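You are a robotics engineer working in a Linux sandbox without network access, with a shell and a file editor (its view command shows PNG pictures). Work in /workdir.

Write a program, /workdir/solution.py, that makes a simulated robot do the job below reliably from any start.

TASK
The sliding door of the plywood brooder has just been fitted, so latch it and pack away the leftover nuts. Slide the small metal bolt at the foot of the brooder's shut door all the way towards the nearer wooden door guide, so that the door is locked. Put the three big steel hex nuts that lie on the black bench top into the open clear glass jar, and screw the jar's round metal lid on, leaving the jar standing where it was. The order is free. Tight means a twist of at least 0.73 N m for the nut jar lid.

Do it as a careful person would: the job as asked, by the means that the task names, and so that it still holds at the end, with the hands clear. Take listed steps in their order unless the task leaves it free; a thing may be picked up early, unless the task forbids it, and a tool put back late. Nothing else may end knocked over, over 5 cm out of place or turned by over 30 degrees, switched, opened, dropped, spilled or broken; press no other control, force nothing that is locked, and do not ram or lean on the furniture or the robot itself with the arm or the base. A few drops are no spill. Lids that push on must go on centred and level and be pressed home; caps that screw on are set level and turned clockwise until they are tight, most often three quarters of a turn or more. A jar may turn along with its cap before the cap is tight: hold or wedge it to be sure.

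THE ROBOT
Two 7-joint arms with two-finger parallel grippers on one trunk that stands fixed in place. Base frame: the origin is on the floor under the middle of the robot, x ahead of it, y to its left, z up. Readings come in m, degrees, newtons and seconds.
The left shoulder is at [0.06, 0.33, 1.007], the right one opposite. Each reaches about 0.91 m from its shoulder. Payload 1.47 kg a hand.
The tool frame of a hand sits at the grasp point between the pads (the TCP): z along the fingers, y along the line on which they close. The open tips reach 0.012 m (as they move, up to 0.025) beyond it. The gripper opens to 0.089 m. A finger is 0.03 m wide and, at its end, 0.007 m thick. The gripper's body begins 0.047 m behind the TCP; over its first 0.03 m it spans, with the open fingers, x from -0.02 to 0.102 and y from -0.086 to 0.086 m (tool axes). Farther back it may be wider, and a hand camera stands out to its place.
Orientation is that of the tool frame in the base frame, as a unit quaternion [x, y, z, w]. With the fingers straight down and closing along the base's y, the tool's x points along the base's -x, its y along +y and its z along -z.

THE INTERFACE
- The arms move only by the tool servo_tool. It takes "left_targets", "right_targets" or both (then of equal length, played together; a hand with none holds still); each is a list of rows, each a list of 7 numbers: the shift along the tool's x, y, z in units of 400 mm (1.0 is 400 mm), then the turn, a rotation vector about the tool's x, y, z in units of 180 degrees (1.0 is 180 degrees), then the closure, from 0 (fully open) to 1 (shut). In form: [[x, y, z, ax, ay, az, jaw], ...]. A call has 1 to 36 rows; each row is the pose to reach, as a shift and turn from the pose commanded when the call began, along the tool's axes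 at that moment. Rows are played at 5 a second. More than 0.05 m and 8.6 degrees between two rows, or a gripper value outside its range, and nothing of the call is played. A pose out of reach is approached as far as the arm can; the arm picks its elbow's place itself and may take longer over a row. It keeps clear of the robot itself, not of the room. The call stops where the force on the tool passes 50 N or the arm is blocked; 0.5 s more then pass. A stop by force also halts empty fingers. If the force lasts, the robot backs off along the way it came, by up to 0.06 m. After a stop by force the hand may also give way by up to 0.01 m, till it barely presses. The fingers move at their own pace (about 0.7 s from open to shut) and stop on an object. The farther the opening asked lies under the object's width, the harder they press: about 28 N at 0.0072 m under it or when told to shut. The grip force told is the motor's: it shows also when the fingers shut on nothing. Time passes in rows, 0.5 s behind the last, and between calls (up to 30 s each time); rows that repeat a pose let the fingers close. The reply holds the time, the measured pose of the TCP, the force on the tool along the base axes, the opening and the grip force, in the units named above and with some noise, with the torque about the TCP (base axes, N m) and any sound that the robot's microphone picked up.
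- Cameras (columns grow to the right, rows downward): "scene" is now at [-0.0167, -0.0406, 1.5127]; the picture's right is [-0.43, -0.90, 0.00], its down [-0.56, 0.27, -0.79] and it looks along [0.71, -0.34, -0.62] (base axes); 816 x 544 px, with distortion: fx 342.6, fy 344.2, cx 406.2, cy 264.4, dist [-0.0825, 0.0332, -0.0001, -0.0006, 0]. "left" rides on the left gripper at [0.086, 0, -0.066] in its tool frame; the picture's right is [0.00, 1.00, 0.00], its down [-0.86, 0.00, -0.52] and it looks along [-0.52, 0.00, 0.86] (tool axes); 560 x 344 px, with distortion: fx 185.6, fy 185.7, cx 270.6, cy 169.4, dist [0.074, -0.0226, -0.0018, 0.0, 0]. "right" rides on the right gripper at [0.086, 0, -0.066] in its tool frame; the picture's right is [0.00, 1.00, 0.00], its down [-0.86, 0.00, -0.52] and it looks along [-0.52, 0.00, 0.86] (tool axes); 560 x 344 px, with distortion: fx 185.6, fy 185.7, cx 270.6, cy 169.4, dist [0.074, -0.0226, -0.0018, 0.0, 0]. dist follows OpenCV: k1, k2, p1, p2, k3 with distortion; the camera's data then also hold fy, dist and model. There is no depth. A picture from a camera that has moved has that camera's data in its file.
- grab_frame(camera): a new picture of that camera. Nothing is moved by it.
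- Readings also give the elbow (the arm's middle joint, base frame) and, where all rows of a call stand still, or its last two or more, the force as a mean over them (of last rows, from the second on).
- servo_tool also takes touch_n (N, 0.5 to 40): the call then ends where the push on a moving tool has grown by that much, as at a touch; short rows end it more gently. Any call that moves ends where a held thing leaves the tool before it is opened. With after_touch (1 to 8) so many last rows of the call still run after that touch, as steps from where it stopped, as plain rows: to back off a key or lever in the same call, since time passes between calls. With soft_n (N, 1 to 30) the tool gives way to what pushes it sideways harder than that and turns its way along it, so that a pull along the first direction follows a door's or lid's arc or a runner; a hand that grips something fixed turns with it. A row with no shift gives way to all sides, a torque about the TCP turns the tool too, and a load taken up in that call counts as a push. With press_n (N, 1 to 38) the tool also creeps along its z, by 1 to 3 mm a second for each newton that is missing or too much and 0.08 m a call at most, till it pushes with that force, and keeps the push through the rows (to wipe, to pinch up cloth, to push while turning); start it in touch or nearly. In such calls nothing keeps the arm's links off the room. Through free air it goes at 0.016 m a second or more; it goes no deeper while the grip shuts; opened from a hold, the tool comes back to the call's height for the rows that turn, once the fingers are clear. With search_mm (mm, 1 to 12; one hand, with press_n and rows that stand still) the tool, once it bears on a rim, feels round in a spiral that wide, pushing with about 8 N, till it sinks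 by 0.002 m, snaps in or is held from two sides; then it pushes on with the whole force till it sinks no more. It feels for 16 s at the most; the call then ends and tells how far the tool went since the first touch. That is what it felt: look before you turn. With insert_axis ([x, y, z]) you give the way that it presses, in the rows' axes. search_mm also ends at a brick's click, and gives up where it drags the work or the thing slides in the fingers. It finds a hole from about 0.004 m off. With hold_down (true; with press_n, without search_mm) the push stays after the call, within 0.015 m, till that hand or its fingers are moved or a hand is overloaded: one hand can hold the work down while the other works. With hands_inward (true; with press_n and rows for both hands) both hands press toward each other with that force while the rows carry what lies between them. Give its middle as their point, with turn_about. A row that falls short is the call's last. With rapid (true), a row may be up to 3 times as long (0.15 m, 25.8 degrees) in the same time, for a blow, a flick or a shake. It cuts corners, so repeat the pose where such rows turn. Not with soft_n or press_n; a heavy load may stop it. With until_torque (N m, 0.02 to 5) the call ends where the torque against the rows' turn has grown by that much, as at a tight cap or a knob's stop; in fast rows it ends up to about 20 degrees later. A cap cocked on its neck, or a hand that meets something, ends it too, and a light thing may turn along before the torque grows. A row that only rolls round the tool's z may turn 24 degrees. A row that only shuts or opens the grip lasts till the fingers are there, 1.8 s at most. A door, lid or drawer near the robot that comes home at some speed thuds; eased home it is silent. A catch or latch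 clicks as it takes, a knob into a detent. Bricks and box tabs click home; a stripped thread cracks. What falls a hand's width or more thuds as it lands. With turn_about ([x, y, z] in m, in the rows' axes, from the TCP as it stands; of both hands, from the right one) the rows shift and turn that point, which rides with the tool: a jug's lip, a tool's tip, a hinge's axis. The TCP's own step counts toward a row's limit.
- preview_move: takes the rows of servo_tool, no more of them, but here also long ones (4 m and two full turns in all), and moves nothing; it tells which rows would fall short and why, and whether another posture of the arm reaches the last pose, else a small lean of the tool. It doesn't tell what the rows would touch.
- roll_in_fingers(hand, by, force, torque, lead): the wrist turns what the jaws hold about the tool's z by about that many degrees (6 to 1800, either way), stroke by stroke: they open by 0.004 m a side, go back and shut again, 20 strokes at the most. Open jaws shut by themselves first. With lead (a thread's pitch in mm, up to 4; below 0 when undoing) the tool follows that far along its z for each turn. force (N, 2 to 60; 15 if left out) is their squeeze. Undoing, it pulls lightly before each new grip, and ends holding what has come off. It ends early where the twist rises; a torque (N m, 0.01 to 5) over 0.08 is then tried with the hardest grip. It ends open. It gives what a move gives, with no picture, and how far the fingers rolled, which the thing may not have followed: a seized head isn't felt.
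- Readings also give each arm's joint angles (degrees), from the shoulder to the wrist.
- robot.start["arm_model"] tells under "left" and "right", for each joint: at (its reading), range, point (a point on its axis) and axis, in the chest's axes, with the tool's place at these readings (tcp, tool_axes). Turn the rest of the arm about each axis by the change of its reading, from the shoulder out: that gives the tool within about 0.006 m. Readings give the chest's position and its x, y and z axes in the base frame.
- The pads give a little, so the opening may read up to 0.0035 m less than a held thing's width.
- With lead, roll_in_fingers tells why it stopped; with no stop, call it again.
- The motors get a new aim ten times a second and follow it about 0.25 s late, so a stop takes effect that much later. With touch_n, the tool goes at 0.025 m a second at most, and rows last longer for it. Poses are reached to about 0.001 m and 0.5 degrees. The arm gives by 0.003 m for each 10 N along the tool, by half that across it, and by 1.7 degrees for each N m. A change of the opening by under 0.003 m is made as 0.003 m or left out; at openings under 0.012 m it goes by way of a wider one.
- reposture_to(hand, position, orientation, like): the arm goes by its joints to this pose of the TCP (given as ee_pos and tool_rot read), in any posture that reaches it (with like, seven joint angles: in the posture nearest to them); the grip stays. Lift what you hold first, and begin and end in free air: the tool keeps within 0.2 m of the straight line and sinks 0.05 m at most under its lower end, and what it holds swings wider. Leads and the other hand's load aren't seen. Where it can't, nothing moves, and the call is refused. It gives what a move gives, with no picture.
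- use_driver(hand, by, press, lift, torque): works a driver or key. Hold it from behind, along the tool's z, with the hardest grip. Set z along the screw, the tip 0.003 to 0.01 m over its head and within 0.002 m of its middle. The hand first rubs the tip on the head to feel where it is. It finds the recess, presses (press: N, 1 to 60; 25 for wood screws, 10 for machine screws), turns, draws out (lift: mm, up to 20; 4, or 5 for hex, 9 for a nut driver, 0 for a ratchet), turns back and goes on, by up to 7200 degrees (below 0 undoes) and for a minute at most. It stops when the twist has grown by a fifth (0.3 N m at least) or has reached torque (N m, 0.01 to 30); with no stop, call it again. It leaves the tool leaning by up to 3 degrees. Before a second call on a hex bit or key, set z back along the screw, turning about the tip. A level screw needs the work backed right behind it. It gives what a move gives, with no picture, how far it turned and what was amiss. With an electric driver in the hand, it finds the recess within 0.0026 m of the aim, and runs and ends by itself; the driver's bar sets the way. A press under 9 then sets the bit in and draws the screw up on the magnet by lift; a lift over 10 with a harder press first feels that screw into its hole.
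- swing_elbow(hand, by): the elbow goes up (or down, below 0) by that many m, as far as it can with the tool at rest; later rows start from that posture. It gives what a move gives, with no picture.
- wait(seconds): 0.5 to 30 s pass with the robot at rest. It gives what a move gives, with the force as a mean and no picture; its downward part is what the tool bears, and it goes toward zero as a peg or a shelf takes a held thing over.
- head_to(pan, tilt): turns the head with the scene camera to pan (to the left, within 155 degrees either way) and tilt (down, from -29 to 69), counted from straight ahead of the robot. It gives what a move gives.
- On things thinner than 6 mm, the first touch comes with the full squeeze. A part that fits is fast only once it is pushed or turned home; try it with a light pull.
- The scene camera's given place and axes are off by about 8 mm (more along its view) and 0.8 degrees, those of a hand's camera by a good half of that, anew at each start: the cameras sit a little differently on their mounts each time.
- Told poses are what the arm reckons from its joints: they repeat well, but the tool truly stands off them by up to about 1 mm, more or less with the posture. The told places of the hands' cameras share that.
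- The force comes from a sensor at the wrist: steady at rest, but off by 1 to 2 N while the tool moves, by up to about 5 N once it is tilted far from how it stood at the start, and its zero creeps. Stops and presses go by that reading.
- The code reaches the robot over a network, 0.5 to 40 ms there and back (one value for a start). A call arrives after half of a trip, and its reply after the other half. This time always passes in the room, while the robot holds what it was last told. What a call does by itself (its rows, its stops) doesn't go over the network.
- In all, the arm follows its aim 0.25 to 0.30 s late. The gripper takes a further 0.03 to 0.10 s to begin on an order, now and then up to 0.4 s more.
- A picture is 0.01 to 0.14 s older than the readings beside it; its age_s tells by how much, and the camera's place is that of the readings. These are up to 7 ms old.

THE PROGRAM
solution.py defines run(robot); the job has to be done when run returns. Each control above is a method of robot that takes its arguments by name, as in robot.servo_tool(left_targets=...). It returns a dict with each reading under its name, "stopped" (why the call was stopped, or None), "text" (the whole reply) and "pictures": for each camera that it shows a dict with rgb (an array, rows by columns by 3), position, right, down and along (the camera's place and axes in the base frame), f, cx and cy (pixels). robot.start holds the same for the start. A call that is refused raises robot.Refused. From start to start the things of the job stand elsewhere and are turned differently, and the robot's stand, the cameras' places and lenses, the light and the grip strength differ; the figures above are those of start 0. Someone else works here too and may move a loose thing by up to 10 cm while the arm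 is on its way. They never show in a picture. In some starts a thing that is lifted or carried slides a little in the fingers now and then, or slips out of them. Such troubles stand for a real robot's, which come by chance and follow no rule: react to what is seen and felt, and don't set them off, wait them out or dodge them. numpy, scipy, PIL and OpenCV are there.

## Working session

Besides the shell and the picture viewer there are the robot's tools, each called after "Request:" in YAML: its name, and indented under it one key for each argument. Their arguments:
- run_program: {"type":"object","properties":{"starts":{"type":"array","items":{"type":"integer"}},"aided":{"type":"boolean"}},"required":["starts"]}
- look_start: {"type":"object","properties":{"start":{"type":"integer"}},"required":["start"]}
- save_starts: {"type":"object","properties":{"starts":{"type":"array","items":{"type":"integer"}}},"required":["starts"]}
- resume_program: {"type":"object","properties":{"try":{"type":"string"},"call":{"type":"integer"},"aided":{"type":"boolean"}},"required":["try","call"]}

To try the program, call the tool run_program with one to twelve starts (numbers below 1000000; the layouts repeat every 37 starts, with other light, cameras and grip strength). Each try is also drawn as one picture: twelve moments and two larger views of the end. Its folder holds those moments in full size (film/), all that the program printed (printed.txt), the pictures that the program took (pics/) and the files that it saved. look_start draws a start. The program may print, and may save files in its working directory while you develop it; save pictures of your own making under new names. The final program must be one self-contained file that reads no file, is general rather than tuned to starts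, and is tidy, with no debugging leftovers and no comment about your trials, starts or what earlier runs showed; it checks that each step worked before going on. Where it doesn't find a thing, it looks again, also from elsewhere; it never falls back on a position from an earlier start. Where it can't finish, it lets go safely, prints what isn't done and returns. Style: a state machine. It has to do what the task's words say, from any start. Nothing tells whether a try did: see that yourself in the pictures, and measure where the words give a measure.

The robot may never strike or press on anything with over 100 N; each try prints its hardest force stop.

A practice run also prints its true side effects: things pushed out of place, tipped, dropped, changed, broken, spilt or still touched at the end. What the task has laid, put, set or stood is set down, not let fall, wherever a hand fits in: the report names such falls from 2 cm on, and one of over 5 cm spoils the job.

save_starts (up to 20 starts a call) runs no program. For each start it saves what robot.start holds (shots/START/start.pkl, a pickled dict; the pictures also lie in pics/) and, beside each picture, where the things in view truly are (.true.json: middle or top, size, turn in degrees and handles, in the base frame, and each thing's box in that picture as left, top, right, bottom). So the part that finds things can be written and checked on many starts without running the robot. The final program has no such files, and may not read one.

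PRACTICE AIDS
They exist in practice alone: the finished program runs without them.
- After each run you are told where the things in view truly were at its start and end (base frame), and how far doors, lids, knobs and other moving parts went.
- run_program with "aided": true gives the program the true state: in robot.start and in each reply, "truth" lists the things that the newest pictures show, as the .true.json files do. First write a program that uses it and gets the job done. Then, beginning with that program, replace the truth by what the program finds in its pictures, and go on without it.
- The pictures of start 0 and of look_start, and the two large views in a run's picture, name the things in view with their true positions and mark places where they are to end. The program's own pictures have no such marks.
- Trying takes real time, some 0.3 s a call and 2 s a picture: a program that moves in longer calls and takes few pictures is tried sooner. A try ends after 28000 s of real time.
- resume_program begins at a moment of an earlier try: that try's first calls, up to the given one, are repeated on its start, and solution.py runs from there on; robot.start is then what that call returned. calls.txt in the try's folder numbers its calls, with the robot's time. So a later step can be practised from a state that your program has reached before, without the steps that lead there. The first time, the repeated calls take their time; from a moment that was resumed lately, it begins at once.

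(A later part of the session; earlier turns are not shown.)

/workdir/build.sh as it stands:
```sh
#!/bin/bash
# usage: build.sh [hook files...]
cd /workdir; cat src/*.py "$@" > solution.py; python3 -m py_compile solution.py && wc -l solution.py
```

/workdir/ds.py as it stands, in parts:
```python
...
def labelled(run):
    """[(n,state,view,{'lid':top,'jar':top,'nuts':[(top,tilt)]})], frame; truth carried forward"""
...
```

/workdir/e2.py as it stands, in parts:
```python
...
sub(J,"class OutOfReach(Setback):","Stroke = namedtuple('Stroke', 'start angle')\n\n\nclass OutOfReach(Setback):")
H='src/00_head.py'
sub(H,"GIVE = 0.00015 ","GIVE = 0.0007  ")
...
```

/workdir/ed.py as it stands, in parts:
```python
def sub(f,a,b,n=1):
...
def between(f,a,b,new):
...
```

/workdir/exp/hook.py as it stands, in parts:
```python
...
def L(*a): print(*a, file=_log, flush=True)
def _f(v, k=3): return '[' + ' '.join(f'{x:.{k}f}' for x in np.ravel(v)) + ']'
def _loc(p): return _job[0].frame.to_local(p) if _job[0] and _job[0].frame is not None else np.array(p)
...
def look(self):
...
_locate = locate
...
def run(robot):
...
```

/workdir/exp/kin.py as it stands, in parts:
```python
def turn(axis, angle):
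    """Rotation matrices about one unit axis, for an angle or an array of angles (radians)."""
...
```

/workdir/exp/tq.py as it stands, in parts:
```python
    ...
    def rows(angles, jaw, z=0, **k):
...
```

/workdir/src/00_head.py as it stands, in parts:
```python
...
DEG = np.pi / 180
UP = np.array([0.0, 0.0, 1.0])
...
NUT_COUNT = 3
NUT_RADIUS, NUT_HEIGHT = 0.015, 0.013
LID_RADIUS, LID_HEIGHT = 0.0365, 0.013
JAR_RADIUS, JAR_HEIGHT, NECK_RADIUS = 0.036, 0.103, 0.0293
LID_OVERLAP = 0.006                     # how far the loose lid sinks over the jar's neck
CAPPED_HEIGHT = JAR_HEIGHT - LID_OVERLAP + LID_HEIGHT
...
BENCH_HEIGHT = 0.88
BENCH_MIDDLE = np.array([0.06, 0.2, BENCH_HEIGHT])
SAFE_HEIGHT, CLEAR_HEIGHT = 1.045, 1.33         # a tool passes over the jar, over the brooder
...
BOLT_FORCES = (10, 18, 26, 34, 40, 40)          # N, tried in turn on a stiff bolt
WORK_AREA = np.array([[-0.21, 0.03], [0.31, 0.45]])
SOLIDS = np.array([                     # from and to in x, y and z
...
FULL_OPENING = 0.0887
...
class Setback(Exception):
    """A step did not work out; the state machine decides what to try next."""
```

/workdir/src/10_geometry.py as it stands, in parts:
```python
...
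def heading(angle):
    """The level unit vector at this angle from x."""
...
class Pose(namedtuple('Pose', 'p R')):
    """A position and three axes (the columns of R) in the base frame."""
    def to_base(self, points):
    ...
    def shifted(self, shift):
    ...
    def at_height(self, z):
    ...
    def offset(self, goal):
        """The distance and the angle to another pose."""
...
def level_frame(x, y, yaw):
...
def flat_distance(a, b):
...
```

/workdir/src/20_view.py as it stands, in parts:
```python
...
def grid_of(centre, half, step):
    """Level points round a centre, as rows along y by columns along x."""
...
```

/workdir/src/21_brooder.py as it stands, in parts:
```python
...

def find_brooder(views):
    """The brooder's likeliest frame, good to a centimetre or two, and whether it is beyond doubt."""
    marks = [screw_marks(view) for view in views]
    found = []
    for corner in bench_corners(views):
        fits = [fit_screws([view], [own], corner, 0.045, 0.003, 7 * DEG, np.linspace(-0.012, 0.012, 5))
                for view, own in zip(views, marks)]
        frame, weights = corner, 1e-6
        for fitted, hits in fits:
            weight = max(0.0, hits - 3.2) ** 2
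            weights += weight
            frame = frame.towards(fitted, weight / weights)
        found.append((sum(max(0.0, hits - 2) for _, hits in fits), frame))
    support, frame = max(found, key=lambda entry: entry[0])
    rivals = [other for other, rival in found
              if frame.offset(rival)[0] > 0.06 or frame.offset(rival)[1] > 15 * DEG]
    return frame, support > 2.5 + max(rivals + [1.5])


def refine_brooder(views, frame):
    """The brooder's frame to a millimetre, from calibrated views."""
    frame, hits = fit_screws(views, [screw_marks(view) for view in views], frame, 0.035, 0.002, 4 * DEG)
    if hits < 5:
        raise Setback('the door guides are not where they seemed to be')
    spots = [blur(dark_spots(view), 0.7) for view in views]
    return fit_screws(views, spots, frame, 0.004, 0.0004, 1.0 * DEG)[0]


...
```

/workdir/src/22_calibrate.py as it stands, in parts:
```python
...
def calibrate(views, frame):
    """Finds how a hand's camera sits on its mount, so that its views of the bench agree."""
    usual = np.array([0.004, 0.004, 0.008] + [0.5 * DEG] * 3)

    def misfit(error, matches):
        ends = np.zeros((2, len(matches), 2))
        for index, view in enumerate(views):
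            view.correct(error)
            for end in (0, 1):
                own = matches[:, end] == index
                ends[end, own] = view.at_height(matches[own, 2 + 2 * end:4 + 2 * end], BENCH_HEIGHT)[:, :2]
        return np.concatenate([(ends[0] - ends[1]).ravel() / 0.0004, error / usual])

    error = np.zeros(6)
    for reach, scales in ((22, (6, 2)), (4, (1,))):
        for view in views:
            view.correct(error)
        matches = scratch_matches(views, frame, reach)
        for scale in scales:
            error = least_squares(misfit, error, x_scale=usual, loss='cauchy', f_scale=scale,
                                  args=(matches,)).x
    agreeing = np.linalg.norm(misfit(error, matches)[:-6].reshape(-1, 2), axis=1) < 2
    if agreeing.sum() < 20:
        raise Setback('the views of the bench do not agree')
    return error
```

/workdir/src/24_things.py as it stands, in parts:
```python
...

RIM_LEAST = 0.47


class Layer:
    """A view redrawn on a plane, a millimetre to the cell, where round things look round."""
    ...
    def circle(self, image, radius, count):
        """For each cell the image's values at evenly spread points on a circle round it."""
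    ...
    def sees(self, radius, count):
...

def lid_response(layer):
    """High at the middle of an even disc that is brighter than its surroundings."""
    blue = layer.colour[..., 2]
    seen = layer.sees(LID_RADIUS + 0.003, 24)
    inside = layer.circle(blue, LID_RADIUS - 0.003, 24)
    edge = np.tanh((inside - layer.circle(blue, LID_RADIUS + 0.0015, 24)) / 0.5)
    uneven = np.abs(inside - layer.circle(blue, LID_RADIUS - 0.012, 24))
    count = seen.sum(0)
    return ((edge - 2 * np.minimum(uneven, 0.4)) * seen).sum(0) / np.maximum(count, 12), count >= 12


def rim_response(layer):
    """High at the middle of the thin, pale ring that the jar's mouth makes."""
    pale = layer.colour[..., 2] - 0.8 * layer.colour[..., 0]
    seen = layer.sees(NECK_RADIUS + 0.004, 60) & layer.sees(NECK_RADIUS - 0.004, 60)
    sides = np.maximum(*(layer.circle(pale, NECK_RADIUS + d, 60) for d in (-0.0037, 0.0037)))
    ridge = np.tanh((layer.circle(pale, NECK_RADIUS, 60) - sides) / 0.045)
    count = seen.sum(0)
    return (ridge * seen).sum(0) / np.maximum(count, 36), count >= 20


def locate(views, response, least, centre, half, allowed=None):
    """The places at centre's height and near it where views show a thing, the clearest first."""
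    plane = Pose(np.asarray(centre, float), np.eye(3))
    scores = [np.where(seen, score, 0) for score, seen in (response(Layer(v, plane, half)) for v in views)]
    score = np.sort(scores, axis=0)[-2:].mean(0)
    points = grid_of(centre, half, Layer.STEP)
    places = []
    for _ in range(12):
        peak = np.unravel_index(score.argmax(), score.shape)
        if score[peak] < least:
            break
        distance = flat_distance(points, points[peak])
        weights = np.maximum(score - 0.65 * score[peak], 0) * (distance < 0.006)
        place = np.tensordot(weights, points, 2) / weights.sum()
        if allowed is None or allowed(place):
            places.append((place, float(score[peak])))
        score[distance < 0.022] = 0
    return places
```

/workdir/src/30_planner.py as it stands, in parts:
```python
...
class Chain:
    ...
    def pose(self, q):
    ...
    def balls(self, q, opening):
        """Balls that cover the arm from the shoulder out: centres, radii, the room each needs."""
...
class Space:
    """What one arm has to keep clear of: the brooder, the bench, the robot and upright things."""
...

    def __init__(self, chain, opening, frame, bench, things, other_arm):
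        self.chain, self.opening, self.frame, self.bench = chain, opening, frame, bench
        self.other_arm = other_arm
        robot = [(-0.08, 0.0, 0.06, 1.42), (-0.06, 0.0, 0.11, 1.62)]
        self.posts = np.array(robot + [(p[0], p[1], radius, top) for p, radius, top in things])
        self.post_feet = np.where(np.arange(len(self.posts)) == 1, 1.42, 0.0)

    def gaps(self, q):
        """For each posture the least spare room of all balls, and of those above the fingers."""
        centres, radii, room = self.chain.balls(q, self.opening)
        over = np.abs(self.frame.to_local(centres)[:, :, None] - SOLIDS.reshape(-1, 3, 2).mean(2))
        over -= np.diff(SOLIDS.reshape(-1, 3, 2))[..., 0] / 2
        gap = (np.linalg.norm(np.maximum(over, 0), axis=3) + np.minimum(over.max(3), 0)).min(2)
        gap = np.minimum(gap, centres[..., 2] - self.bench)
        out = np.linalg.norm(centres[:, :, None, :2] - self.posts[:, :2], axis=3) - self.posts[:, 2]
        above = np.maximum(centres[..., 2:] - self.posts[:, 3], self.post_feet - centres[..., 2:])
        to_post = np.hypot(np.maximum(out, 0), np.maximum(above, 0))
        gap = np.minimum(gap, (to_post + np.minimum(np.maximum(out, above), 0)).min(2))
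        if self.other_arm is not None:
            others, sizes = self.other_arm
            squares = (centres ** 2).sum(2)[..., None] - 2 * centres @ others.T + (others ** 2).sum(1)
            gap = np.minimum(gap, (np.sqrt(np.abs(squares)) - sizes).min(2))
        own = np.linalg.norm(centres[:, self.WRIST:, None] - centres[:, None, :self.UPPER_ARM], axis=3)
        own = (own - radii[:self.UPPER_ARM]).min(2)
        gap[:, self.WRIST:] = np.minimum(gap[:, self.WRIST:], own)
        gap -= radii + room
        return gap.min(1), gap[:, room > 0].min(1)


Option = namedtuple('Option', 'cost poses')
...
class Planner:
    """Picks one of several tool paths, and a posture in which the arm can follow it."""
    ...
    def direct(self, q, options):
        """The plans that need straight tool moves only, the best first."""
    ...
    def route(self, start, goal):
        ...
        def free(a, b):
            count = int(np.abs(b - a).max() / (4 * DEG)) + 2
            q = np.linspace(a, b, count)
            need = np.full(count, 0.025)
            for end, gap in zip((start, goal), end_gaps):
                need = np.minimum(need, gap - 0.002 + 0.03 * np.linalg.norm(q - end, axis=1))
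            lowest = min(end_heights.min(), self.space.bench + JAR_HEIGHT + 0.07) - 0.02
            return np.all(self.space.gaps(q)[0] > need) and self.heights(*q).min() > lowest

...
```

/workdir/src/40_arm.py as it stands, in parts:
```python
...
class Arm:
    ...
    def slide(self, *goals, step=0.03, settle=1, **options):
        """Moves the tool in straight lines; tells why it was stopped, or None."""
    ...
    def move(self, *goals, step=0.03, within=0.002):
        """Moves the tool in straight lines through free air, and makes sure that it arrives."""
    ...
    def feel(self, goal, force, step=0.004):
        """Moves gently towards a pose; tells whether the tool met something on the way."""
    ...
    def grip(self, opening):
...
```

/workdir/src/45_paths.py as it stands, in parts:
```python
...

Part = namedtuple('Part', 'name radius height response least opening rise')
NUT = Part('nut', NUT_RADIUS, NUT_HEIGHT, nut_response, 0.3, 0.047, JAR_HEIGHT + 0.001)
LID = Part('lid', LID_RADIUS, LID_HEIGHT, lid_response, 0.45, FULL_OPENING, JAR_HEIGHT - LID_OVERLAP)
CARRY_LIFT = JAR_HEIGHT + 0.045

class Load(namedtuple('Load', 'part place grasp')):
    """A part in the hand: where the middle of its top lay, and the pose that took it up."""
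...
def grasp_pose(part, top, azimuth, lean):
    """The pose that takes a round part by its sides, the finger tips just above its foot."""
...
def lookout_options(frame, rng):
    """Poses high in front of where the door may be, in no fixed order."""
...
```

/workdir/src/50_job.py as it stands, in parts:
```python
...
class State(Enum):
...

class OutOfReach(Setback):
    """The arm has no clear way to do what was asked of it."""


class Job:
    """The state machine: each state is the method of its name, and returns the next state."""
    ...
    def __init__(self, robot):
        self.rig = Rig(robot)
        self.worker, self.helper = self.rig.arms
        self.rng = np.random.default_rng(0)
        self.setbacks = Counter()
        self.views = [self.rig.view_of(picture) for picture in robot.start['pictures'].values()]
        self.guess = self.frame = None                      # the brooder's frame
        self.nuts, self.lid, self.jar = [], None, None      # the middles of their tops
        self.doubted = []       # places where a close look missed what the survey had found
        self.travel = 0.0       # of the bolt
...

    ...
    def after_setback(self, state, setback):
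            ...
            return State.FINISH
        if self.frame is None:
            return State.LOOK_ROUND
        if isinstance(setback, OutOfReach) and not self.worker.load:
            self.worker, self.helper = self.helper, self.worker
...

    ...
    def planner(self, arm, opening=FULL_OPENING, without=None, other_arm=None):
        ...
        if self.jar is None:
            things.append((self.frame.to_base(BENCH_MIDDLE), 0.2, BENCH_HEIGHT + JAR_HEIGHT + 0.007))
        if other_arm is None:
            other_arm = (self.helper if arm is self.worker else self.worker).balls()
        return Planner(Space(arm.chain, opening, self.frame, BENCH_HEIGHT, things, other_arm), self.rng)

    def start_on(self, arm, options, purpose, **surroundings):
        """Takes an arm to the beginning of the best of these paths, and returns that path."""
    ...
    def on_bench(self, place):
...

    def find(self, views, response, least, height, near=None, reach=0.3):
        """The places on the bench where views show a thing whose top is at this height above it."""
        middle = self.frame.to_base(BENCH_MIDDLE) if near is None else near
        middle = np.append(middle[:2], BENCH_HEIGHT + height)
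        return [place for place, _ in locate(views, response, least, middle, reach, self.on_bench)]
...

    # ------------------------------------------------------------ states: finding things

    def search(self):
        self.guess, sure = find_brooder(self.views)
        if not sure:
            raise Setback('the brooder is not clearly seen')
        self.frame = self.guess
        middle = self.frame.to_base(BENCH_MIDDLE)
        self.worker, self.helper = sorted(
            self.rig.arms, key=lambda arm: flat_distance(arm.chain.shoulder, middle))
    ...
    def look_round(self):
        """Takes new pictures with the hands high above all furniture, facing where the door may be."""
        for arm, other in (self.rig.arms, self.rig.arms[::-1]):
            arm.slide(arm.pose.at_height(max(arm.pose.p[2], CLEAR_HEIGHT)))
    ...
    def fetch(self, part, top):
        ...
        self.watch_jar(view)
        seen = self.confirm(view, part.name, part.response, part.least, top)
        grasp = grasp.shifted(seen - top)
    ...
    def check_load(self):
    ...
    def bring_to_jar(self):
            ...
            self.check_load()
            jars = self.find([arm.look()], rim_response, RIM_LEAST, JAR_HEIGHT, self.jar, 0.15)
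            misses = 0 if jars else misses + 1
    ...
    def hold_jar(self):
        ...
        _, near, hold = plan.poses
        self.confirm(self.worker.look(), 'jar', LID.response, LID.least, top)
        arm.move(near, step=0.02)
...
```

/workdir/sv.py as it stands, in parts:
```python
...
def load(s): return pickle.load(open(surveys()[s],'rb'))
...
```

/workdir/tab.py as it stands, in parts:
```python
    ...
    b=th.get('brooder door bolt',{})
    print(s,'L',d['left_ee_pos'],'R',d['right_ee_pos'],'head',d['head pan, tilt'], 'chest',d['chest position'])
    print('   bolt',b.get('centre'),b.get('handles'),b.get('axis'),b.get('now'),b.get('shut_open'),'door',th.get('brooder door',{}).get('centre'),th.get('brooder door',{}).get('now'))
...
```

```bash
cd /workdir && cat exp/hook.py ed.py lib.py ds.py lg.sh; cat t16.py; cat t19.py; cat t20.py; ls runs | tail -40
```

```text
# ======== dev hook
import pickle, traceback, re
_log = open('log.txt', 'w')
_job = [None]; _truths = {}; _state = [None]; _views = []; _n = [0]
def L(*a): print(*a, file=_log, flush=True)
def _f(v, k=3): return '[' + ' '.join(f'{x:.{k}f}' for x in np.ravel(v)) + ']'
def _loc(p): return _job[0].frame.to_local(p) if _job[0] and _job[0].frame is not None else np.array(p)
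_call = Rig.call
def call(self, control, **a):
    r = _call(self, control, **a); _n[0] += 1
    side = 'left' if 'left_targets' in a or a.get('hand') == 'left' or a.get('camera') == 'left' else 'right'
    rd = self.readings; F = _job[0].frame.R if _job[0] and _job[0].frame is not None else np.eye(3)
    if control == 'grab_frame':
        L(f'  #{_n[0]} pic {a["camera"]}', *[f'{t["name"][-7:]}{_f(_loc(t["centre"]))}' + (f't{t["tilt"]}' if t.get('tilt') else '') + (f'y{t["yaw"]:.0f}' if 'jar' in t['name'] else '') + (f'now{t["now"]}' if 'bolt' in t['name'] else '') for t in r.get('truth', []) if 'nut' in t['name'] or 'bolt' in t['name']])
    else:
        rows = a.get(side + '_targets', [])
        L(f'  #{_n[0]} t{rd["clock"]:.0f} {control[:5]} {side[0]} n{len(rows)}', {k: v for k, v in a.items() if k in ('touch_n', 'until_torque', 'press_n')} or '', _f(_loc(rd[side + '_ee_pos']), 4), 'F', _f(np.array(rd[side + '_force']) @ F, 1), 'Tz', f'{rd[side + "_torque"][2]:.2f}', f'o{rd[side + "_opening"]:.4f} g{rd[side + "_gripper_force"]:.0f}', (r.get('stopped') or '')[:70], r.get('heard') or '')
    return r
Rig.call = call
_look = Arm.look
def look(self):
    v = _look(self); _views.append((_n[0], v.camera.p, v.camera.R, v.focal, v.centre, v.dist, v.rgb.astype(np.uint8), v.open > 0.5, tuple(self.pose))); _truths[_n[0]] = (_state[0], self.rig.readings.get('truth'), self.opening); return v
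Arm.look = look
def _wrap(name):
    fn = getattr(Job, name)
    def w(self):
        _job[0] = self; _state[0] = name; L(f'== {name} #{_n[0]} t{self.rig.readings["clock"]:.0f} worker {self.worker.side}')
        try: nxt = fn(self)
        except Setback as e: L('!! ', e); raise
        if name in ('survey', 'calibrate'): L('   stock nuts', [_f(_loc(n), 4) for n in self.nuts], 'lid', None if self.lid is None else _f(_loc(self.lid), 4), 'jar', _f(_loc(self.jar), 4), self.capped)
        if name == 'latch': L('   travel', self.travel)
        return nxt
    setattr(Job, name, w)
for _s in State:
    if _s is not State.END: _wrap(_s.name.lower())
_locate = locate
def locate(views, response, least, centre, half, allowed=None):
    r = _locate(views, response, least, centre, half, allowed)
    L('   see', response.__name__[:3], len(views), half, *[f'{_f(_loc(p), 4)}{s:.2f}' for p, s in r]); return r
_choose = Planner.choose
def choose(self, q, options, acceptable=None):
    p = _choose(self, q, options, acceptable)
    L('   plan', None if p is None else f'cost {p.cost:.2f} route {len(p.route)} az {(p.poses[0].azimuth - np.arctan2(*self.space.frame.R[1::-1, 0])) / DEG % 360:.0f} lean {np.arccos(min(1, -p.poses[0].R[2, 2])) / DEG * np.sign(-p.poses[0].R[2, 0]):.0f}'); return p
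Planner.choose = choose
_run = run
def run(robot):
    try: _run(robot)
    except Exception: L(traceback.format_exc()); raise
    finally:
        j = _job[0]
        pickle.dump(dict(truths=_truths, views=_views, frame=None if j.frame is None else tuple(j.frame)), open('views.pkl', 'wb'))
def sub(f,a,b,n=1):
    p='/workdir/'+f; s=open(p).read(); assert a in s,(f,a[:60]); open(p,'w').write(s.replace(a,b) if n==0 else s.replace(a,b,n))
def between(f,a,b,new):
    p='/workdir/'+f; s=open(p).read(); i=s.index(a); j=s.index(b,i) if b else len(s); open(p,'w').write(s[:i]+new+s[j:])
import glob
def source(upto='99'):
    return ''.join(open(f).read() for f in sorted(glob.glob('/workdir/src/*.py')) if f.split('/')[-1][:2]<=upto)
exec(source())
from dev import *
import sv
def balls_of(st,qs=None,openings=None):
    cs,rs=[],[]
    for s in SIDES:
        ch=Chain(st,s); q=np.radians(st[s+'_joint angles'])
        c,r,_=ch.balls(q[None],st[s+'_opening']); cs.append(c[0]); rs.append(r)
    return np.concatenate(cs),np.concatenate(rs)
def start_views(st):
    b=balls_of(st)
    return [View(st['pictures'][c],b) for c in ['scene','left','right']]
def true_frame(s):
    o,R=room(s); return Pose(o,R)
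def survey_views(s):
    d=sv.load(s); out=[]
    for pic,p,R in d['views']:
        c,r,_=hand_balls(FULL_OPENING)
        out.append(View(pic,(Pose(p,R).to_base(c),r)))
    return out,d
def bgr(x): return np.ascontiguousarray(np.clip(x,0,255).astype(np.uint8)[...,::-1])
def calibrated(s):
    vs,d=survey_views(s); e=pickle.load(open('cal.pkl','rb'))[s]
    [v.correct(e) for v in vs]
    return vs,d
def truth_of(s):
    th=things(s); names=list(th)
    jar=[th[n] for n in names if 'jar' in n and 'lid' not in n][0]; lid=[th[n] for n in names if 'lid' in n][0]
    return np.array(th['nuts']),np.array(lid['centre']),np.array(jar['centre'])
def truth_of(s):
    th=things(s); F=true_frame(s)
    lid=th['nut jar lid']['centre'] if 'nut jar lid' in th else F.to_base([0.138,0.232,0.886])
    jar=th['nut jar']['centre'] if 'nut jar' in th else F.to_base([-0.002,0.232,0.931])
    nuts=th['nuts'] if len(th['nuts'])==3 else F.to_base([[-0.052,0.132,.886],[0.078,0.142,.886],[0.158,0.142,.886]])
    return np.array(nuts),np.array(lid),np.array(jar)
def run_views(run):
    d=pickle.load(open(f'{run}/views.pkl','rb')); out={}
    for n,p,R,f,c,dist,rgb,op,tool in d['views']:
        v=View(dict(position=p,right=R[:,0],down=R[:,1],along=R[:,2],f=f[0],fy=f[1],cx=c[0],cy=c[1],dist=dist,rgb=rgb))
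        v.open=op.astype(np.float32); v.tool=Pose(*tool); out[n]=v
    return out,Pose(*d['frame'])
def masked(v,gain=1.0):
    im=bgr(v.rgb*gain); e=cv2.morphologyEx(v.open,cv2.MORPH_GRADIENT,np.ones((2,2)))>0; im[e]=(0,255,0); return im
from lib import *
def labelled(run):
    """[(n,state,view,{'lid':top,'jar':top,'nuts':[(top,tilt)]})], frame; truth carried forward"""
    V,F=run_views(run); T=pickle.load(open(run+'/views.pkl','rb'))['truths']; out=[]; last={}
    for n,v in V.items():
        state,truth,o=T[n]
        cur=dict(last); nuts=[]
        for t in truth or []:
            c=np.array(t['centre'])
            if t['name']=='nut jar lid': cur['lid']=c+0.0065*UP
            elif t['name']=='nut jar': cur['jar']=np.append(c[:2],0.983)
            elif 'hex' in t['name']: nuts.append((c+0.0065*UP,t.get('tilt',0)))
        cur['nuts']=nuts; last=cur; out.append((n,state,v,cur))
    return out,F
#!/bin/bash
# lg.sh run from to : compact log
awk -v a=$2 -v b=$3 'NR>=a && NR<=b' $1/log.txt | sed 's/or bolt\[[^]]*\]now[-0-9.]*//; s/hex nut/N/g; s/nut jar/J/; s/jar lid/L/; s/the force on the tool changed by as much as was asked/TOUCH/; s/{.touch_n.: \([0-9]*\)}/tn\1/; s/0\.\([0-9]\)/.\1/g; s/ servo / /' | cut -c1-${4:-170}
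from lib import *
import sys,time
from multiprocessing import Pool
np.set_printoptions(linewidth=200,suppress=True,precision=1)
def err(F,G):
    c=np.array([.1,.1,.88]); return flat_distance(F.to_base(c),G.to_base(c))*1000, F.offset(G)[1]/DEG
def one(s):
    cv2.setNumThreads(1)
    st=pickle.load(open(f'shots/{s}/start.pkl','rb'))
    F=true_frame(s); vs=start_views(st)
    G,sure=find_brooder(vs)
    e=err(F,G)
    return s,sure,e
if __name__=='__main__':
    ss=sorted(int(x) for x in os.listdir('shots'))
    with Pool(2) as p: R=p.map(one,ss)
    print(len(R),'max err of sure',np.max([e for s,k,e in R if k],axis=0))
    for s,k,e in R:
        if not k or e[0]>20 or e[1]>4: print(s,s%37,k,np.array(e))
from ds import *
import sys
from multiprocessing import Pool
def lid2(layer,k=1.5,sc=0.25):
    seen = layer.sees(LID_RADIUS + 0.003, 32)
    blue = layer.colour[..., 2]
    out, ins, deep = (layer.circle(blue, LID_RADIUS + d, 32) for d in (0.002, -0.0025, -0.007))
    edge = np.tanh((np.abs(ins - out) - k * np.abs(ins - deep)) / sc)
    count = seen.sum(0)
    return (edge * seen).sum(0) / np.maximum(count, 20), count >= 16
def lid3(layer): return lid2(layer,2.5,0.25)
def lid4(layer): return lid2(layer,2.5,0.4)
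def lid5(layer): return lid2(layer,4,0.3)
FN=[lid_response,lid2,lid3,lid4,lid5]
def ev(v,top,F):
    mid=np.append(F.to_base(BENCH_MIDDLE)[:2],top[2]); pts=grid_of(mid,0.25,0.001)
    L=Layer(v,Pose(mid,np.eye(3)),0.25); d=flat_distance(pts,top)
    wrong=np.append(mid[:2],0.893 if top[2]>0.95 else 0.99); L2=Layer(v,Pose(wrong,np.eye(3)),0.25)
    out=[]
    for fn in FN:
        sc,seen=fn(L); sc=np.where(seen,sc,0)
        if not L.sees(LID_RADIUS+0.003,24)[:,d<0.002].mean()>0.8: return None
        s2,seen2=fn(L2); pk=sc[d<0.005].max(); w=np.maximum(sc-0.65*pk,0)*(d<0.007)
        e=flat_distance(np.tensordot(w,pts,2)/max(w.sum(),1e-9),top)
        out.append((pk,sc[d>0.02].max(),np.where(seen2,s2,0).max(),e*1000))
    return out
def one(run):
    cv2.setNumThreads(1); rows=[]
    if isinstance(run,int):
        vs,d=calibrated(run); F=true_frame(run); top=truth_of(run)[1]+0.0065*UP
        for v in vs[:4]:
            r=ev(v,top,F)
            if r: rows.append((run,0,False,r))
        return rows
    D,F=labelled(run)
    for n,state,v,t in D:
        if 'lid' not in t or state not in ('survey','fetch_lid','hold_jar'): continue
        r=ev(v,t['lid'],F)
        if r: rows.append((run[-3:],n,t['lid'][2]>0.95,r))
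    return rows
if __name__=='__main__':
    with Pool(2) as p: R=sum(p.map(one,sorted(glob.glob('runs/020_*'))+list(pickle.load(open('cal.pkl','rb')))),[])
    np.set_printoptions(precision=2,suppress=True)
    for cap in (False,True):
        a=np.array([r[3] for r in R if r[2]==cap]); print('capped',cap,len(a))
        for i,fn in enumerate(FN): print(' ',fn.__name__[:5],'true',np.percentile(a[:,i,0],[0,2,10,50]),'false',np.percentile(a[:,i,1],[50,95,100]),'wrongheight',np.percentile(a[:,i,2],[50,95,100]),'err',np.percentile(a[:,i,3],[50,95]))
from ds import *
import sys
from multiprocessing import Pool
def rings(layer,img): return [layer.circle(img, NECK_RADIUS + d, 60) for d in (-0.0037,0,0.0037)]
def smooth(a,n): return ndimage.uniform_filter1d(a,n,axis=0,mode='wrap')
def variants(layer):
    seen = layer.sees(NECK_RADIUS + 0.004, 60) & layer.sees(NECK_RADIUS - 0.004, 60); count=seen.sum(0)
    fin=lambda r:(r*seen).sum(0)/np.maximum(count,36)
    out=[]
    B=rings(layer,layer.colour[...,2]); R=rings(layer,layer.colour[...,0])
    for w,n,sc in ((0.8,1,0.045),(0.8,3,0.045),(0.8,5,0.03),(0.9,3,0.03),(1.0,3,0.025),(0.9,1,0.03)):
        a,m,b=(smooth(x-w*y,n) for x,y in zip(B,R))
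        out.append(fin(np.tanh((m-np.maximum(a,b))/sc)))
    a,m,b=(smooth(x-0.8*y,3) for x,y in zip(B,R)); r1=np.tanh((m-np.maximum(a,b))/0.045)
    a,m,b=(smooth(y,3) for y in R); r2=np.tanh((np.minimum(a,b)-m)/0.08)
    out.append(fin(np.where(r2>0.3,np.maximum(r1,r2),r1)))
    return [np.where(count>=20,o,0) for o in out],count
def ev(v,top,F):
    mid=np.append((F.to_base(BENCH_MIDDLE)[:2]+top[:2])/2,top[2]); pts=grid_of(mid,0.13,0.001)
    L=Layer(v,Pose(mid,np.eye(3)),0.13); d=flat_distance(pts,top)
    outs,count=variants(L)
    if count[d<0.002].mean()<40: return None
    res=[]
    for sc in outs:
        pk=sc[d<0.004].max(); w=np.maximum(sc-0.65*pk,0)*(d<0.006)
        res.append((pk,sc[d>0.012].max(),1000*flat_distance(np.tensordot(w,pts,2)/max(w.sum(),1e-9),top)))
    return res
def one(run):
    cv2.setNumThreads(1); rows=[]
    if isinstance(run,int):
        vs,d=calibrated(run); F=true_frame(run); top=np.append(truth_of(run)[2][:2],0.983)
        for v in vs[:4]:
            r=ev(v,top,F)
            if r: rows.append((run,0,'first',r))
        return rows
    D,F=labelled(run)
    for n,state,v,t in D:
        if 'jar' not in t or state not in ('survey','drop_nut','seat_lid') or (state=='survey' and t.get('lid',[0,0,0])[2]>0.95): continue
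        r=ev(v,t['jar'],F)
        if r: rows.append((run[-3:],n,'survey' if state=='survey' else 'sight',r))
    return rows
if __name__=='__main__':
    with Pool(2) as p: R=sum(p.map(one,sorted(glob.glob('runs/020_*'))+list(pickle.load(open('cal.pkl','rb')))),[])
    np.set_printoptions(precision=2,suppress=True)
    for kind in ('first','survey','sight'):
        a=np.array([r[3] for r in R if r[2]==kind]); print(kind,len(a))
        for i in range(a.shape[1]): print(' ',i,'true',np.percentile(a[:,i,0],[0,3,10,50]),'false',np.percentile(a[:,i,1],[50,95,100]),'gap',np.percentile(a[:,i,0]-a[:,i,1],[0,5,50]),'err',np.percentile(a[:,i,2],[50,95]))
009_start46
009_start49
009_start50
009_start58
009_start63
009_start68
009_start71
009_start76
009_start81
009_start96
010_start0
011_start0
012_start14
012_start19
012_start34
012_start4
012_start5
012_start9
013_start14
013_start19
013_start5
013_start9
014_start5
015_start5
016_start9
017_start5
018_start9
019_start5
020_start101
020_start102
020_start103
020_start104
020_start105
020_start106
020_start107
020_start108
020_start109
020_start110
020_start111
020_start112
```

```bash
cd /workdir && cp -r src src_bak_ctx5 && cat > e1.py <<'EOF'
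from ed import *
sub('src/00_head.py',"WORK_AREA = np.array([[-0.21, 0.03], [0.31, 0.45]])","WORK_AREA = np.array([[-0.125, 0.02], [0.31, 0.385]])")
sub('src/24_things.py',"RIM_LEAST = 0.47\n\n\n","")
between('src/24_things.py',"def lid_response",None,'''def lid_response(layer):
    """High at the middle of a disc that is even up to its edge and differs from what is beyond."""
    seen = layer.sees(LID_RADIUS + 0.003, 32)
    outside, inside, deep = (layer.circle(layer.colour[..., 2], LID_RADIUS + d, 32)
                             for d in (0.002, -0.0025, -0.007))
    edge = np.tanh((np.abs(inside - outside) - 2.5 * np.abs(inside - deep)) / 0.25)
    count = seen.sum(0)
    return (edge * seen).sum(0) / np.maximum(count, 20), count >= 16


def rim_response(layer):
    """High at the middle of the thin, pale ring that the jar's mouth makes."""
    pale = layer.colour[..., 2] - 0.9 * layer.colour[..., 0]
    seen = layer.sees(NECK_RADIUS + 0.004, 60) & layer.sees(NECK_RADIUS - 0.004, 60)
    outside, rim, inside = (layer.circle(pale, NECK_RADIUS + d, 60) for d in (0.0037, 0, -0.0037))
    ridge = np.tanh((rim - np.maximum(outside, inside)) / 0.03)
    count = seen.sum(0)
    return (ridge * seen).sum(0) / np.maximum(count, 36), count >= 20


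Feature = namedtuple('Feature', 'name response least height')
NUT_TOP = Feature('nut', nut_response, 0.3, NUT_HEIGHT)
LID_TOP = Feature('lid', lid_response, 0.62, LID_HEIGHT)
JAR_MOUTH = Feature('jar', rim_response, 0.47, JAR_HEIGHT)
JAR_CAP = Feature('capped jar', lid_response, 0.62, CAPPED_HEIGHT)


def locate(views, feature, middle, half, expected=None):
    """The places round middle where views show a feature, the clearest first.

    Less evidence is asked for at the place where the feature is expected.
    """
    plane = level_frame(*middle[:2], 0).at_height(BENCH_HEIGHT + feature.height)
    points = grid_of(plane.p, half, Layer.STEP)
    scores = [np.where(seen, score, 0)
              for score, seen in (feature.response(Layer(view, plane, half)) for view in views)]
    score = np.sort(scores, axis=0)[-2:].mean(0)
    if expected is not None:
        score[flat_distance(points, expected) < 0.005] *= 1.4
    places = []
    while score.max() > feature.least and len(places) < 12:
        peak = np.unravel_index(score.argmax(), score.shape)
        distance = flat_distance(points, points[peak])
        weights = np.maximum(score - 0.65 * score[peak], 0) * (distance < 0.006)
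        places.append(np.tensordot(weights, points, 2) / weights.sum())
        score[distance < 0.022] = 0
    return places
''')
EOF
python3 e1.py; sed -n 1,200p dev.py | head -70; cat moved.py
```

```text
import json,pickle,numpy as np,cv2,os
from mont import montage
def load_start(s): return pickle.load(open(f'shots/{s%37}/start.pkl','rb'))
def things(s):
    th={'nuts':[]}
    for c in ['scene','left','right']:
        for t in json.load(open(f'shots/{s%37}/pics/000_{c}.true.json'))['things']:
            if 'hex nut' in t['name']:
                if t['centre'] not in th['nuts']: th['nuts'].append(t['centre'])
            else: th[t['name']]=t
    return th
def room(s):
    th=things(s); b=th['brooder door bolt']
    a=np.array(b['axis']); a/=np.linalg.norm(a)
    R=np.column_stack([a,np.cross([0,0,1],a),[0,0,1]])
    o=np.array(b['centre']); o[2]=0
    return o,R
def proj(c,P):
    P=np.asarray(P,float)-np.array(c['position'])
    x=P@np.array(c['right']);y=P@np.array(c['down']);z=P@np.array(c['along'])
    z=np.where(z<1e-3,np.nan,z)
    x=x/z;y=y/z
    k1,k2,p1,p2,k3=c['dist'];r2=x*x+y*y
    r2=np.where(r2>3.6,np.nan,r2)
    g=1+k1*r2+k2*r2*r2+k3*r2**3
    xd=x*g+2*p1*x*y+p2*(r2+2*x*x); yd=y*g+p1*(r2+2*y*y)+2*p2*x*y
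    return np.stack([c['f']*xd+c['cx'],c['fy']*yd+c['cy']],-1)
def rect(c,o,u,v,ur,vr,res):
    U,V=np.meshgrid(np.arange(ur[0],ur[1],res*np.sign(ur[1]-ur[0])),np.arange(vr[0],vr[1],res*np.sign(vr[1]-vr[0])))
    uv=np.nan_to_num(proj(c,o+U[...,None]*u+V[...,None]*v),nan=-10).astype(np.float32)
    return cv2.remap(np.ascontiguousarray(c['rgb'][...,::-1]),uv[...,0],uv[...,1],cv2.INTER_CUBIC)
def grid(im,ur,vr,res,step=0.05):
    im=im.copy()
    for k in range(-40,40):
        t=k*step
        x=int(round((t-ur[0])/res*np.sign(ur[1]-ur[0]))); y=int(round((t-vr[0])/res*np.sign(vr[1]-vr[0])))
        if 0<=x<im.shape[1]: im[::4,x]=(0,255,0); cv2.putText(im,f'{t*100:.0f}',(x+1,10),0,0.35,(0,255,255),1)
        if 0<=y<im.shape[0]: im[y,::4]=(0,255,0); cv2.putText(im,f'{t*100:.0f}',(1,y-1),0,0.35,(0,255,255),1)
    return im
def loadpic(f):
    c=json.load(open(f[:-4]+'.json')); c['rgb']=cv2.imread(f)[...,::-1].copy(); return c
import sys,pickle,glob,numpy as np
for run in sys.argv[1:]:
    d=pickle.load(open(run+'/views.pkl','rb')); last={}
    if not d.get('truths') or d['frame'] is None: continue
    p,R=d['frame']; out=[]
    prev=None
    for n,(state,truth,o) in d['truths'].items():
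        if not truth: continue
        cur={}
        for t in truth:
            if 'nut' in t['name']: cur.setdefault(t['name'],[]).append((np.array(t['centre'])-p)@R)
        for name,L in cur.items():
            for c in L:
                if c[2]<0.888 or name=='nut jar':
                    old=last.get(name,[])
                    if old and min(np.linalg.norm(c[:2]-o[:2]) for o in old)>0.006 and len(old)>=(3 if 'hex' in name else 1): out.append(f'#{n} {state} {name[-7:]} -> {np.round(c,3)}')
                    if not old or min(np.linalg.norm(c[:2]-o[:2]) for o in old)>0.006: last.setdefault(name,[]).append(c)
    print(run,*out,sep=' | ')
```

```bash
cd /workdir && cat > e2.py <<'EOF'
from ed import *
between('src/24_things.py',"    if expected is not None:\n        score[",None,'''    rank = score.copy()
    if expected is not None:
        rank[flat_distance(points, expected) < 0.005] *= 1.4
    places = []
    while rank.max() > feature.least and len(places) < 12:
        distance = flat_distance(points, points.reshape(-1, 3)[rank.argmax()])
        near = score * (distance < 0.006)
        weights = np.maximum(near - 0.65 * near.max(), 0)
        places.append(np.tensordot(weights, points, 2) / weights.sum())
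        rank[distance < 0.022] = 0
    return places
''')
between('src/45_paths.py',"Part = namedtuple","CARRY_LIFT =","""Part = namedtuple('Part', 'name radius height feature opening rise')
NUT = Part('nut', NUT_RADIUS, NUT_HEIGHT, NUT_TOP, 0.047, JAR_HEIGHT + 0.001)
LID = Part('lid', LID_RADIUS, LID_HEIGHT, LID_TOP, FULL_OPENING, JAR_HEIGHT - LID_OVERLAP)
""")
between('src/50_job.py',"    def find(self, views","    # ------------------------------------------------------------ states: finding things",'''    def find(self, views, feature, expected=None, reach=None):
        """Where views show a feature: anywhere on the bench, or within reach of its known place."""
        middle, half = (expected, reach) if reach else (self.frame.to_base(BENCH_MIDDLE), 0.26)
        places = locate(views, feature, middle, half, expected)
        return [place for place in places if self.on_bench(place)]

    def take_stock(self, views):
        """Notes where these views show the jar, the lid and the nuts."""
        lids = self.find(views, LID_TOP, self.lid)
        jars = self.find(views, JAR_MOUTH if lids else JAR_CAP, self.jar)
        if not jars:
            raise Setback('the jar is not to be seen' if lids else 'the lid is not to be seen')
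        self.lid, self.jar, self.capped = lids[0] if lids else None, jars[0], not lids
        self.nuts = [nut for nut in self.find(views, NUT_TOP)
                     if flat_distance(nut, self.jar) > JAR_RADIUS + 0.008][:NUT_COUNT]
        self.surveyed = True

    def confirm(self, view, feature, top):
        """The exact place of a thing that ought to lie at top; a setback if it has gone."""
        found = self.find([view], feature, top, 0.012)
        if found and flat_distance(found[0], top) < 0.005:
            return found[0]
        if any(flat_distance(place, top) < 0.004 for place in self.doubted):
            return top
        self.doubted.append(top)
        raise Setback(f'the {feature.name} is not seen where it was')

    def watch_jar(self, view):
        """Makes sure that the open jar has not been put in the hand's way."""
        jars = self.find([view], JAR_MOUTH._replace(least=0.6), self.jar)
        if jars and flat_distance(jars[0], self.jar) > 0.008:
            raise Setback('the jar has been moved')

''')
sub('src/50_job.py',"self.confirm(view, part.name, part.response, part.least, top)","self.confirm(view, part.feature, top)")
sub('src/50_job.py',"self.find([arm.look()], rim_response, RIM_LEAST, JAR_HEIGHT, self.jar, 0.15)","self.find([arm.look()], JAR_MOUTH, self.jar, 0.15)")
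sub('src/50_job.py',"'jar', LID.response, LID.least, top)","JAR_CAP, top)",0)
sub('src/50_job.py',"""        self.guess = self.frame = None                      # the brooder's frame
""","""        self.guesses, self.frame = [], None                 # the brooder's frame
""")
between('src/50_job.py',"    def search(self):","        middle = self.frame.to_base(BENCH_MIDDLE)\n        self.worker",'''    def search(self):
        guess, sure = find_brooder(self.views)
        self.guesses = self.guesses[-2:] + [guess]
        if not sure and sum(alike(guess, other) for other in self.guesses) < 3:
            raise Setback('the brooder is not clearly seen')
        self.frame = guess
''')
between('src/50_job.py',"        for arm, other in (self.rig.arms, self.rig.arms[::-1]):","        pan = ",'''        guess = self.guesses[-1]
        for arm, other in (self.rig.arms, self.rig.arms[::-1]):
            arm.slide(arm.pose.at_height(max(arm.pose.p[2], CLEAR_HEIGHT)))
            if arm.pose.p[2] > CLEAR_HEIGHT - 0.055:
                planner = Planner(Space(arm.chain, arm.opening, guess, [], other.balls()), self.rng)
                for plan in planner.direct(arm.q, lookout_options(guess, self.rng))[:1]:
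                    arm.slide(plan.poses[0])
        x, y, _ = guess.to_base(BENCH_MIDDLE)
''')
sub('src/50_job.py',"Space(arm.chain, opening, self.frame, BENCH_HEIGHT, things, other_arm)","Space(arm.chain, opening, self.frame, things, other_arm)")
sub('src/30_planner.py',"""    def __init__(self, chain, opening, frame, bench, things, other_arm):
        self.chain, self.opening, self.frame, self.bench = chain, opening, frame, bench
        self.other_arm = other_arm
""","""    def __init__(self, chain, opening, frame, things, other_arm):
        self.chain, self.opening, self.frame, self.other_arm = chain, opening, frame, other_arm
""")
sub('src/30_planner.py',"centres[..., 2] - self.bench)","centres[..., 2] - BENCH_HEIGHT)")
sub('src/30_planner.py',"self.space.bench + JAR_HEIGHT","BENCH_HEIGHT + JAR_HEIGHT")
sub('src/21_brooder.py',"""    rivals = [other for other, rival in found
              if frame.offset(rival)[0] > 0.06 or frame.offset(rival)[1] > 15 * DEG]
""","""    rivals = [other for other, rival in found if not alike(frame, rival)]
""")
sub('src/21_brooder.py',"def find_brooder(views):",'''def alike(frame, other):
    distance, angle = frame.offset(other)
    return distance < 0.06 and angle < 15 * DEG


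def find_brooder(views):''')
sub('src/21_brooder.py',"frame, 0.035, 0.002, 4 * DEG)","frame, 0.044, 0.002, 6 * DEG)")
sub('src/50_job.py',"""        if self.frame is None:
            return State.LOOK_ROUND
""","""        if self.frame is None or isinstance(setback, Lost):
            self.frame = None
            return State.LOOK_ROUND
""")
sub('src/21_brooder.py',"raise Setback('the door guides are not where they seemed to be')","raise Lost('the door guides are not where they seemed to be')")
sub('src/22_calibrate.py',"raise Setback('the views of the bench do not agree')","raise Lost('the views of the bench do not agree')")
sub('src/50_job.py',"raise Setback('the brooder is not clearly seen')","raise Lost('the brooder is not clearly seen')")
sub('src/50_job.py','''class OutOfReach(Setback):
    """The arm has no clear way to do what was asked of it."""


''','')
sub('src/00_head.py','''what to try next."""
''','''what to try next."""


class OutOfReach(Setback):
    """The arm has no clear way to do what was asked of it."""


class Lost(Setback):
    """The brooder is not where it was thought to be."""
''')
sub('exp/hook.py','''def locate(views, response, least, centre, half, allowed=None):
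    r = _locate(views, response, least, centre, half, allowed)
    L('   see', response.__name__[:3], len(views), half, *[f'{_f(_loc(p), 4)}{s:.2f}' for p, s in r]); return r''','''def locate(views, feature, middle, half, expected=None):
    r = _locate(views, feature, middle, half, expected)
    def sc(p):
        s = [np.where(seen, s, 0).max() for s, seen in (feature.response(Layer(v, Pose(p, np.eye(3)), 0.002)) for v in views)]
        return np.mean(sorted(s)[-2:])
    L('   see', feature.name, len(views), half, *[f'{_f(_loc(p), 4)}{sc(p):.2f}' for p in r]); return r''')
EOF
python3 e2.py && ./build.sh exp/hook.py && grep -n "self.guess\b" src/*.py
cat > t21.py <<'EOF'
# false responses at empty expected places, and survey results with the new features
from ds import *
from multiprocessing import Pool
def one(run):
    cv2.setNumThreads(1); D,F=labelled(run); out=[]; rng=np.random.default_rng(0)
    for n,state,v,t in D:
        if state not in ('fetch_nut','fetch_lid','drop_nut','seat_lid','hold_jar'): continue
        feat={'fetch_nut':NUT_TOP,'fetch_lid':LID_TOP,'drop_nut':JAR_MOUTH,'seat_lid':JAR_MOUTH,'hold_jar':JAR_CAP}[state]
        true={'fetch_nut':[x for x,_ in t['nuts']]+[t['jar']] if 'jar' in t else [],'fetch_lid':[t.get('lid')],'hold_jar':[t.get('lid')]}.get(state,[t.get('jar')])
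        if not true or true[0] is None: continue
        mid=F.to_base([0.09,0.2,0.88+feat.height]); pts=grid_of(mid,0.18,0.001)
        s,seen=feat.response(Layer(v,Pose(mid,np.eye(3)),0.18)); s=np.where(seen,s,0)
        s=ndimage.maximum_filter(s,9); far=np.min([flat_distance(pts,x) for x in true],0)>0.03
        x=s[far&seen]
        if len(x): out.append((feat.name,(x>feat.least/1.4).mean(),(x>feat.least).mean(),x.max()))
    return out
if __name__=='__main__':
    with Pool(2) as p: R=sum(p.map(one,sorted(glob.glob('runs/020_*'))),[])
    for name in sorted({r[0] for r in R}):
        a=np.array([r[1:] for r in R if r[0]==name]); print(name,len(a),'share above lowered',a[:,0].mean().round(5),a[:,0].max().round(4),'above least',a[:,1].mean().round(5),'max',np.sort(a[:,2])[-5:].round(2))
EOF
python3 t21.py
```

```text
1513 solution.py
capped jar 36 share above lowered 0.0 0.0 above least 0.0 max [0.29 0.31 0.35 0.37 0.42]
jar 48 share above lowered 3e-05 0.0016 above least 0.0 max [0.26 0.26 0.32 0.33 0.36]
lid 12 share above lowered 0.0002 0.0009 above least 0.0 max [0.38 0.41 0.44 0.48 0.48]
nut 42 share above lowered 2e-05 0.001 above least 0.0 max [0.15 0.15 0.15 0.15 0.28]
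```

```bash
cd /workdir && cat > exp/fault.py <<'EOF'


# ======== fault injection (dev)
_fault = {}
_init = Job.__init__
def init(self, robot):
    _init(self, robot)
    key = np.array(list(robot.start['left_ee_pos']) + list(robot.start['right_ee_pos']) + list(robot.start['head pan, tilt']))
    _fault.update(min(FAULTS, key=lambda e: np.abs(np.array(e[0]) - key).sum())[1]); L('FAULT', _fault)
    if _fault.get('nolatch', True): self.travel = 0.022
Job.__init__ = init
_stock = Job.take_stock
def stock(self, views):
    _stock(self, views)
    if _fault.get('nonuts'): self._all_nuts = self.nuts; self.nuts = []; self.nuts_in_jar = 3
Job.take_stock = stock
_planner = Job.planner
def planner(self, *a, **k):
    keep = self.nuts; self.nuts = getattr(self, '_all_nuts', keep)
    try: return _planner(self, *a, **k)
    finally: self.nuts = keep
Job.planner = planner
_fetch = Job.fetch
def fetch(self, part, top, *a):
    arm = self.worker
    if part is NUT and 'edge' in _fault:
        az = _fault.pop('edge'); arm.grip(part.opening)
        opts = []
        for a in range(0, 360, 15):
            g = grasp_pose(NUT, top, a * DEG, 40 * DEG); ld = Load(part, top, g); c = top - 0.0065 * UP
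            spin = turn(g.R[:, 1], 0)
            for s in (1, -1):
                spin = turn(g.R[:, 1], s * 88 * DEG); R = spin @ g.R
                if R[2, 2] < -0.5: e = Pose(c + spin @ (g.p - c) + 0.013 * UP, R)
            opts.append(Option(abs((a - az + 180) % 360 - 180) / 60, [g.shifted(0.1 * UP), g, g.shifted(0.08 * UP), e.shifted(0.07 * UP), e.shifted(0.004 * UP)]))
        P = self.start_on(arm, opts, 'edge', opening=part.opening, without=top)
        arm.feel(P[1], 5); arm.grip(0.018); arm.move(P[2], P[3], P[4].shifted(0.01 * UP)); arm.feel(P[4].shifted(-0.012 * UP), 2, step=0.002)
        arm.grip(0.05); arm.move(P[3]); self.surveyed = False
        raise Setback('injected: on edge')
    _fetch(self, part, top, *a)
    if part is LID and 'off' in _fault:
        dx, dy, dz = _fault.pop('off'); ld = arm.load
        arm.load = Load(part, ld.place, ld.grasp.shifted(ld.grasp.R[:, 1] * dy + heading(ld.grasp.azimuth) * dx + dz * UP))
    if part is LID and 'tilt' in _fault:
        ld = arm.load; spin = turn(ld.grasp.R[:, 1], _fault.pop('tilt') * DEG)
        arm.load = Load(part, ld.place, Pose(ld.place + spin @ (ld.grasp.p - ld.place), spin @ ld.grasp.R))
_bring = Job.bring_to_jar
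def bring(self):
    arm = self.worker; name = arm.load.part.name
    if _fault.get('drop', [0])[0] == name:
        _, dx, dy = _fault.pop('drop'); above = _bring(self)
        arm.move(above.shifted(self.frame.R @ [dx, dy, 0])); arm.grip(arm.opening + 0.014); arm.grip(0.0); self.check_load()
    return _bring(self)
Job.fetch, Job.bring_to_jar = fetch, bring
_choose_state = Job.choose
def choose_state(self):
    nxt = _choose_state(self)
    m = _fault.get('belief')
    if m and nxt.name == m[0]:
        _fault.pop('belief'); d = self.frame.R @ [m[2], m[3], 0]
        if m[1] == 'nut': self.nuts[0] = self.nuts[0] + d
        else: setattr(self, m[1], getattr(self, m[1]) + d)
    return nxt
Job.choose = choose_state
EOF
cat > mkf.py <<'EOF'
import sys,pickle,subprocess
F=eval(sys.argv[1]); rows=[]
for s,f in F.items():
    st=pickle.load(open(f'shots/{s}/start.pkl','rb'))
    rows.append(([float(x) for x in list(st['left_ee_pos'])+list(st['right_ee_pos'])+list(st['head pan, tilt'])],f))
open('exp/table.py','w').write('\nFAULTS = '+repr(rows)+'\n')
subprocess.run('./build.sh exp/hook.py exp/table.py exp/fault.py',shell=True); print(list(F))
EOF
python3 mkf.py "{1:dict(nonuts=1,off=(0.003,0,0)),2:dict(nonuts=1,off=(0.006,0,0)),3:dict(nonuts=1,tilt=8),6:dict(nonuts=1,drop=('lid',0,0)),7:dict(nonuts=1,drop=('lid',0.012,0))}"
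```

```text
1579 solution.py
[1, 2, 3, 6, 7]
```

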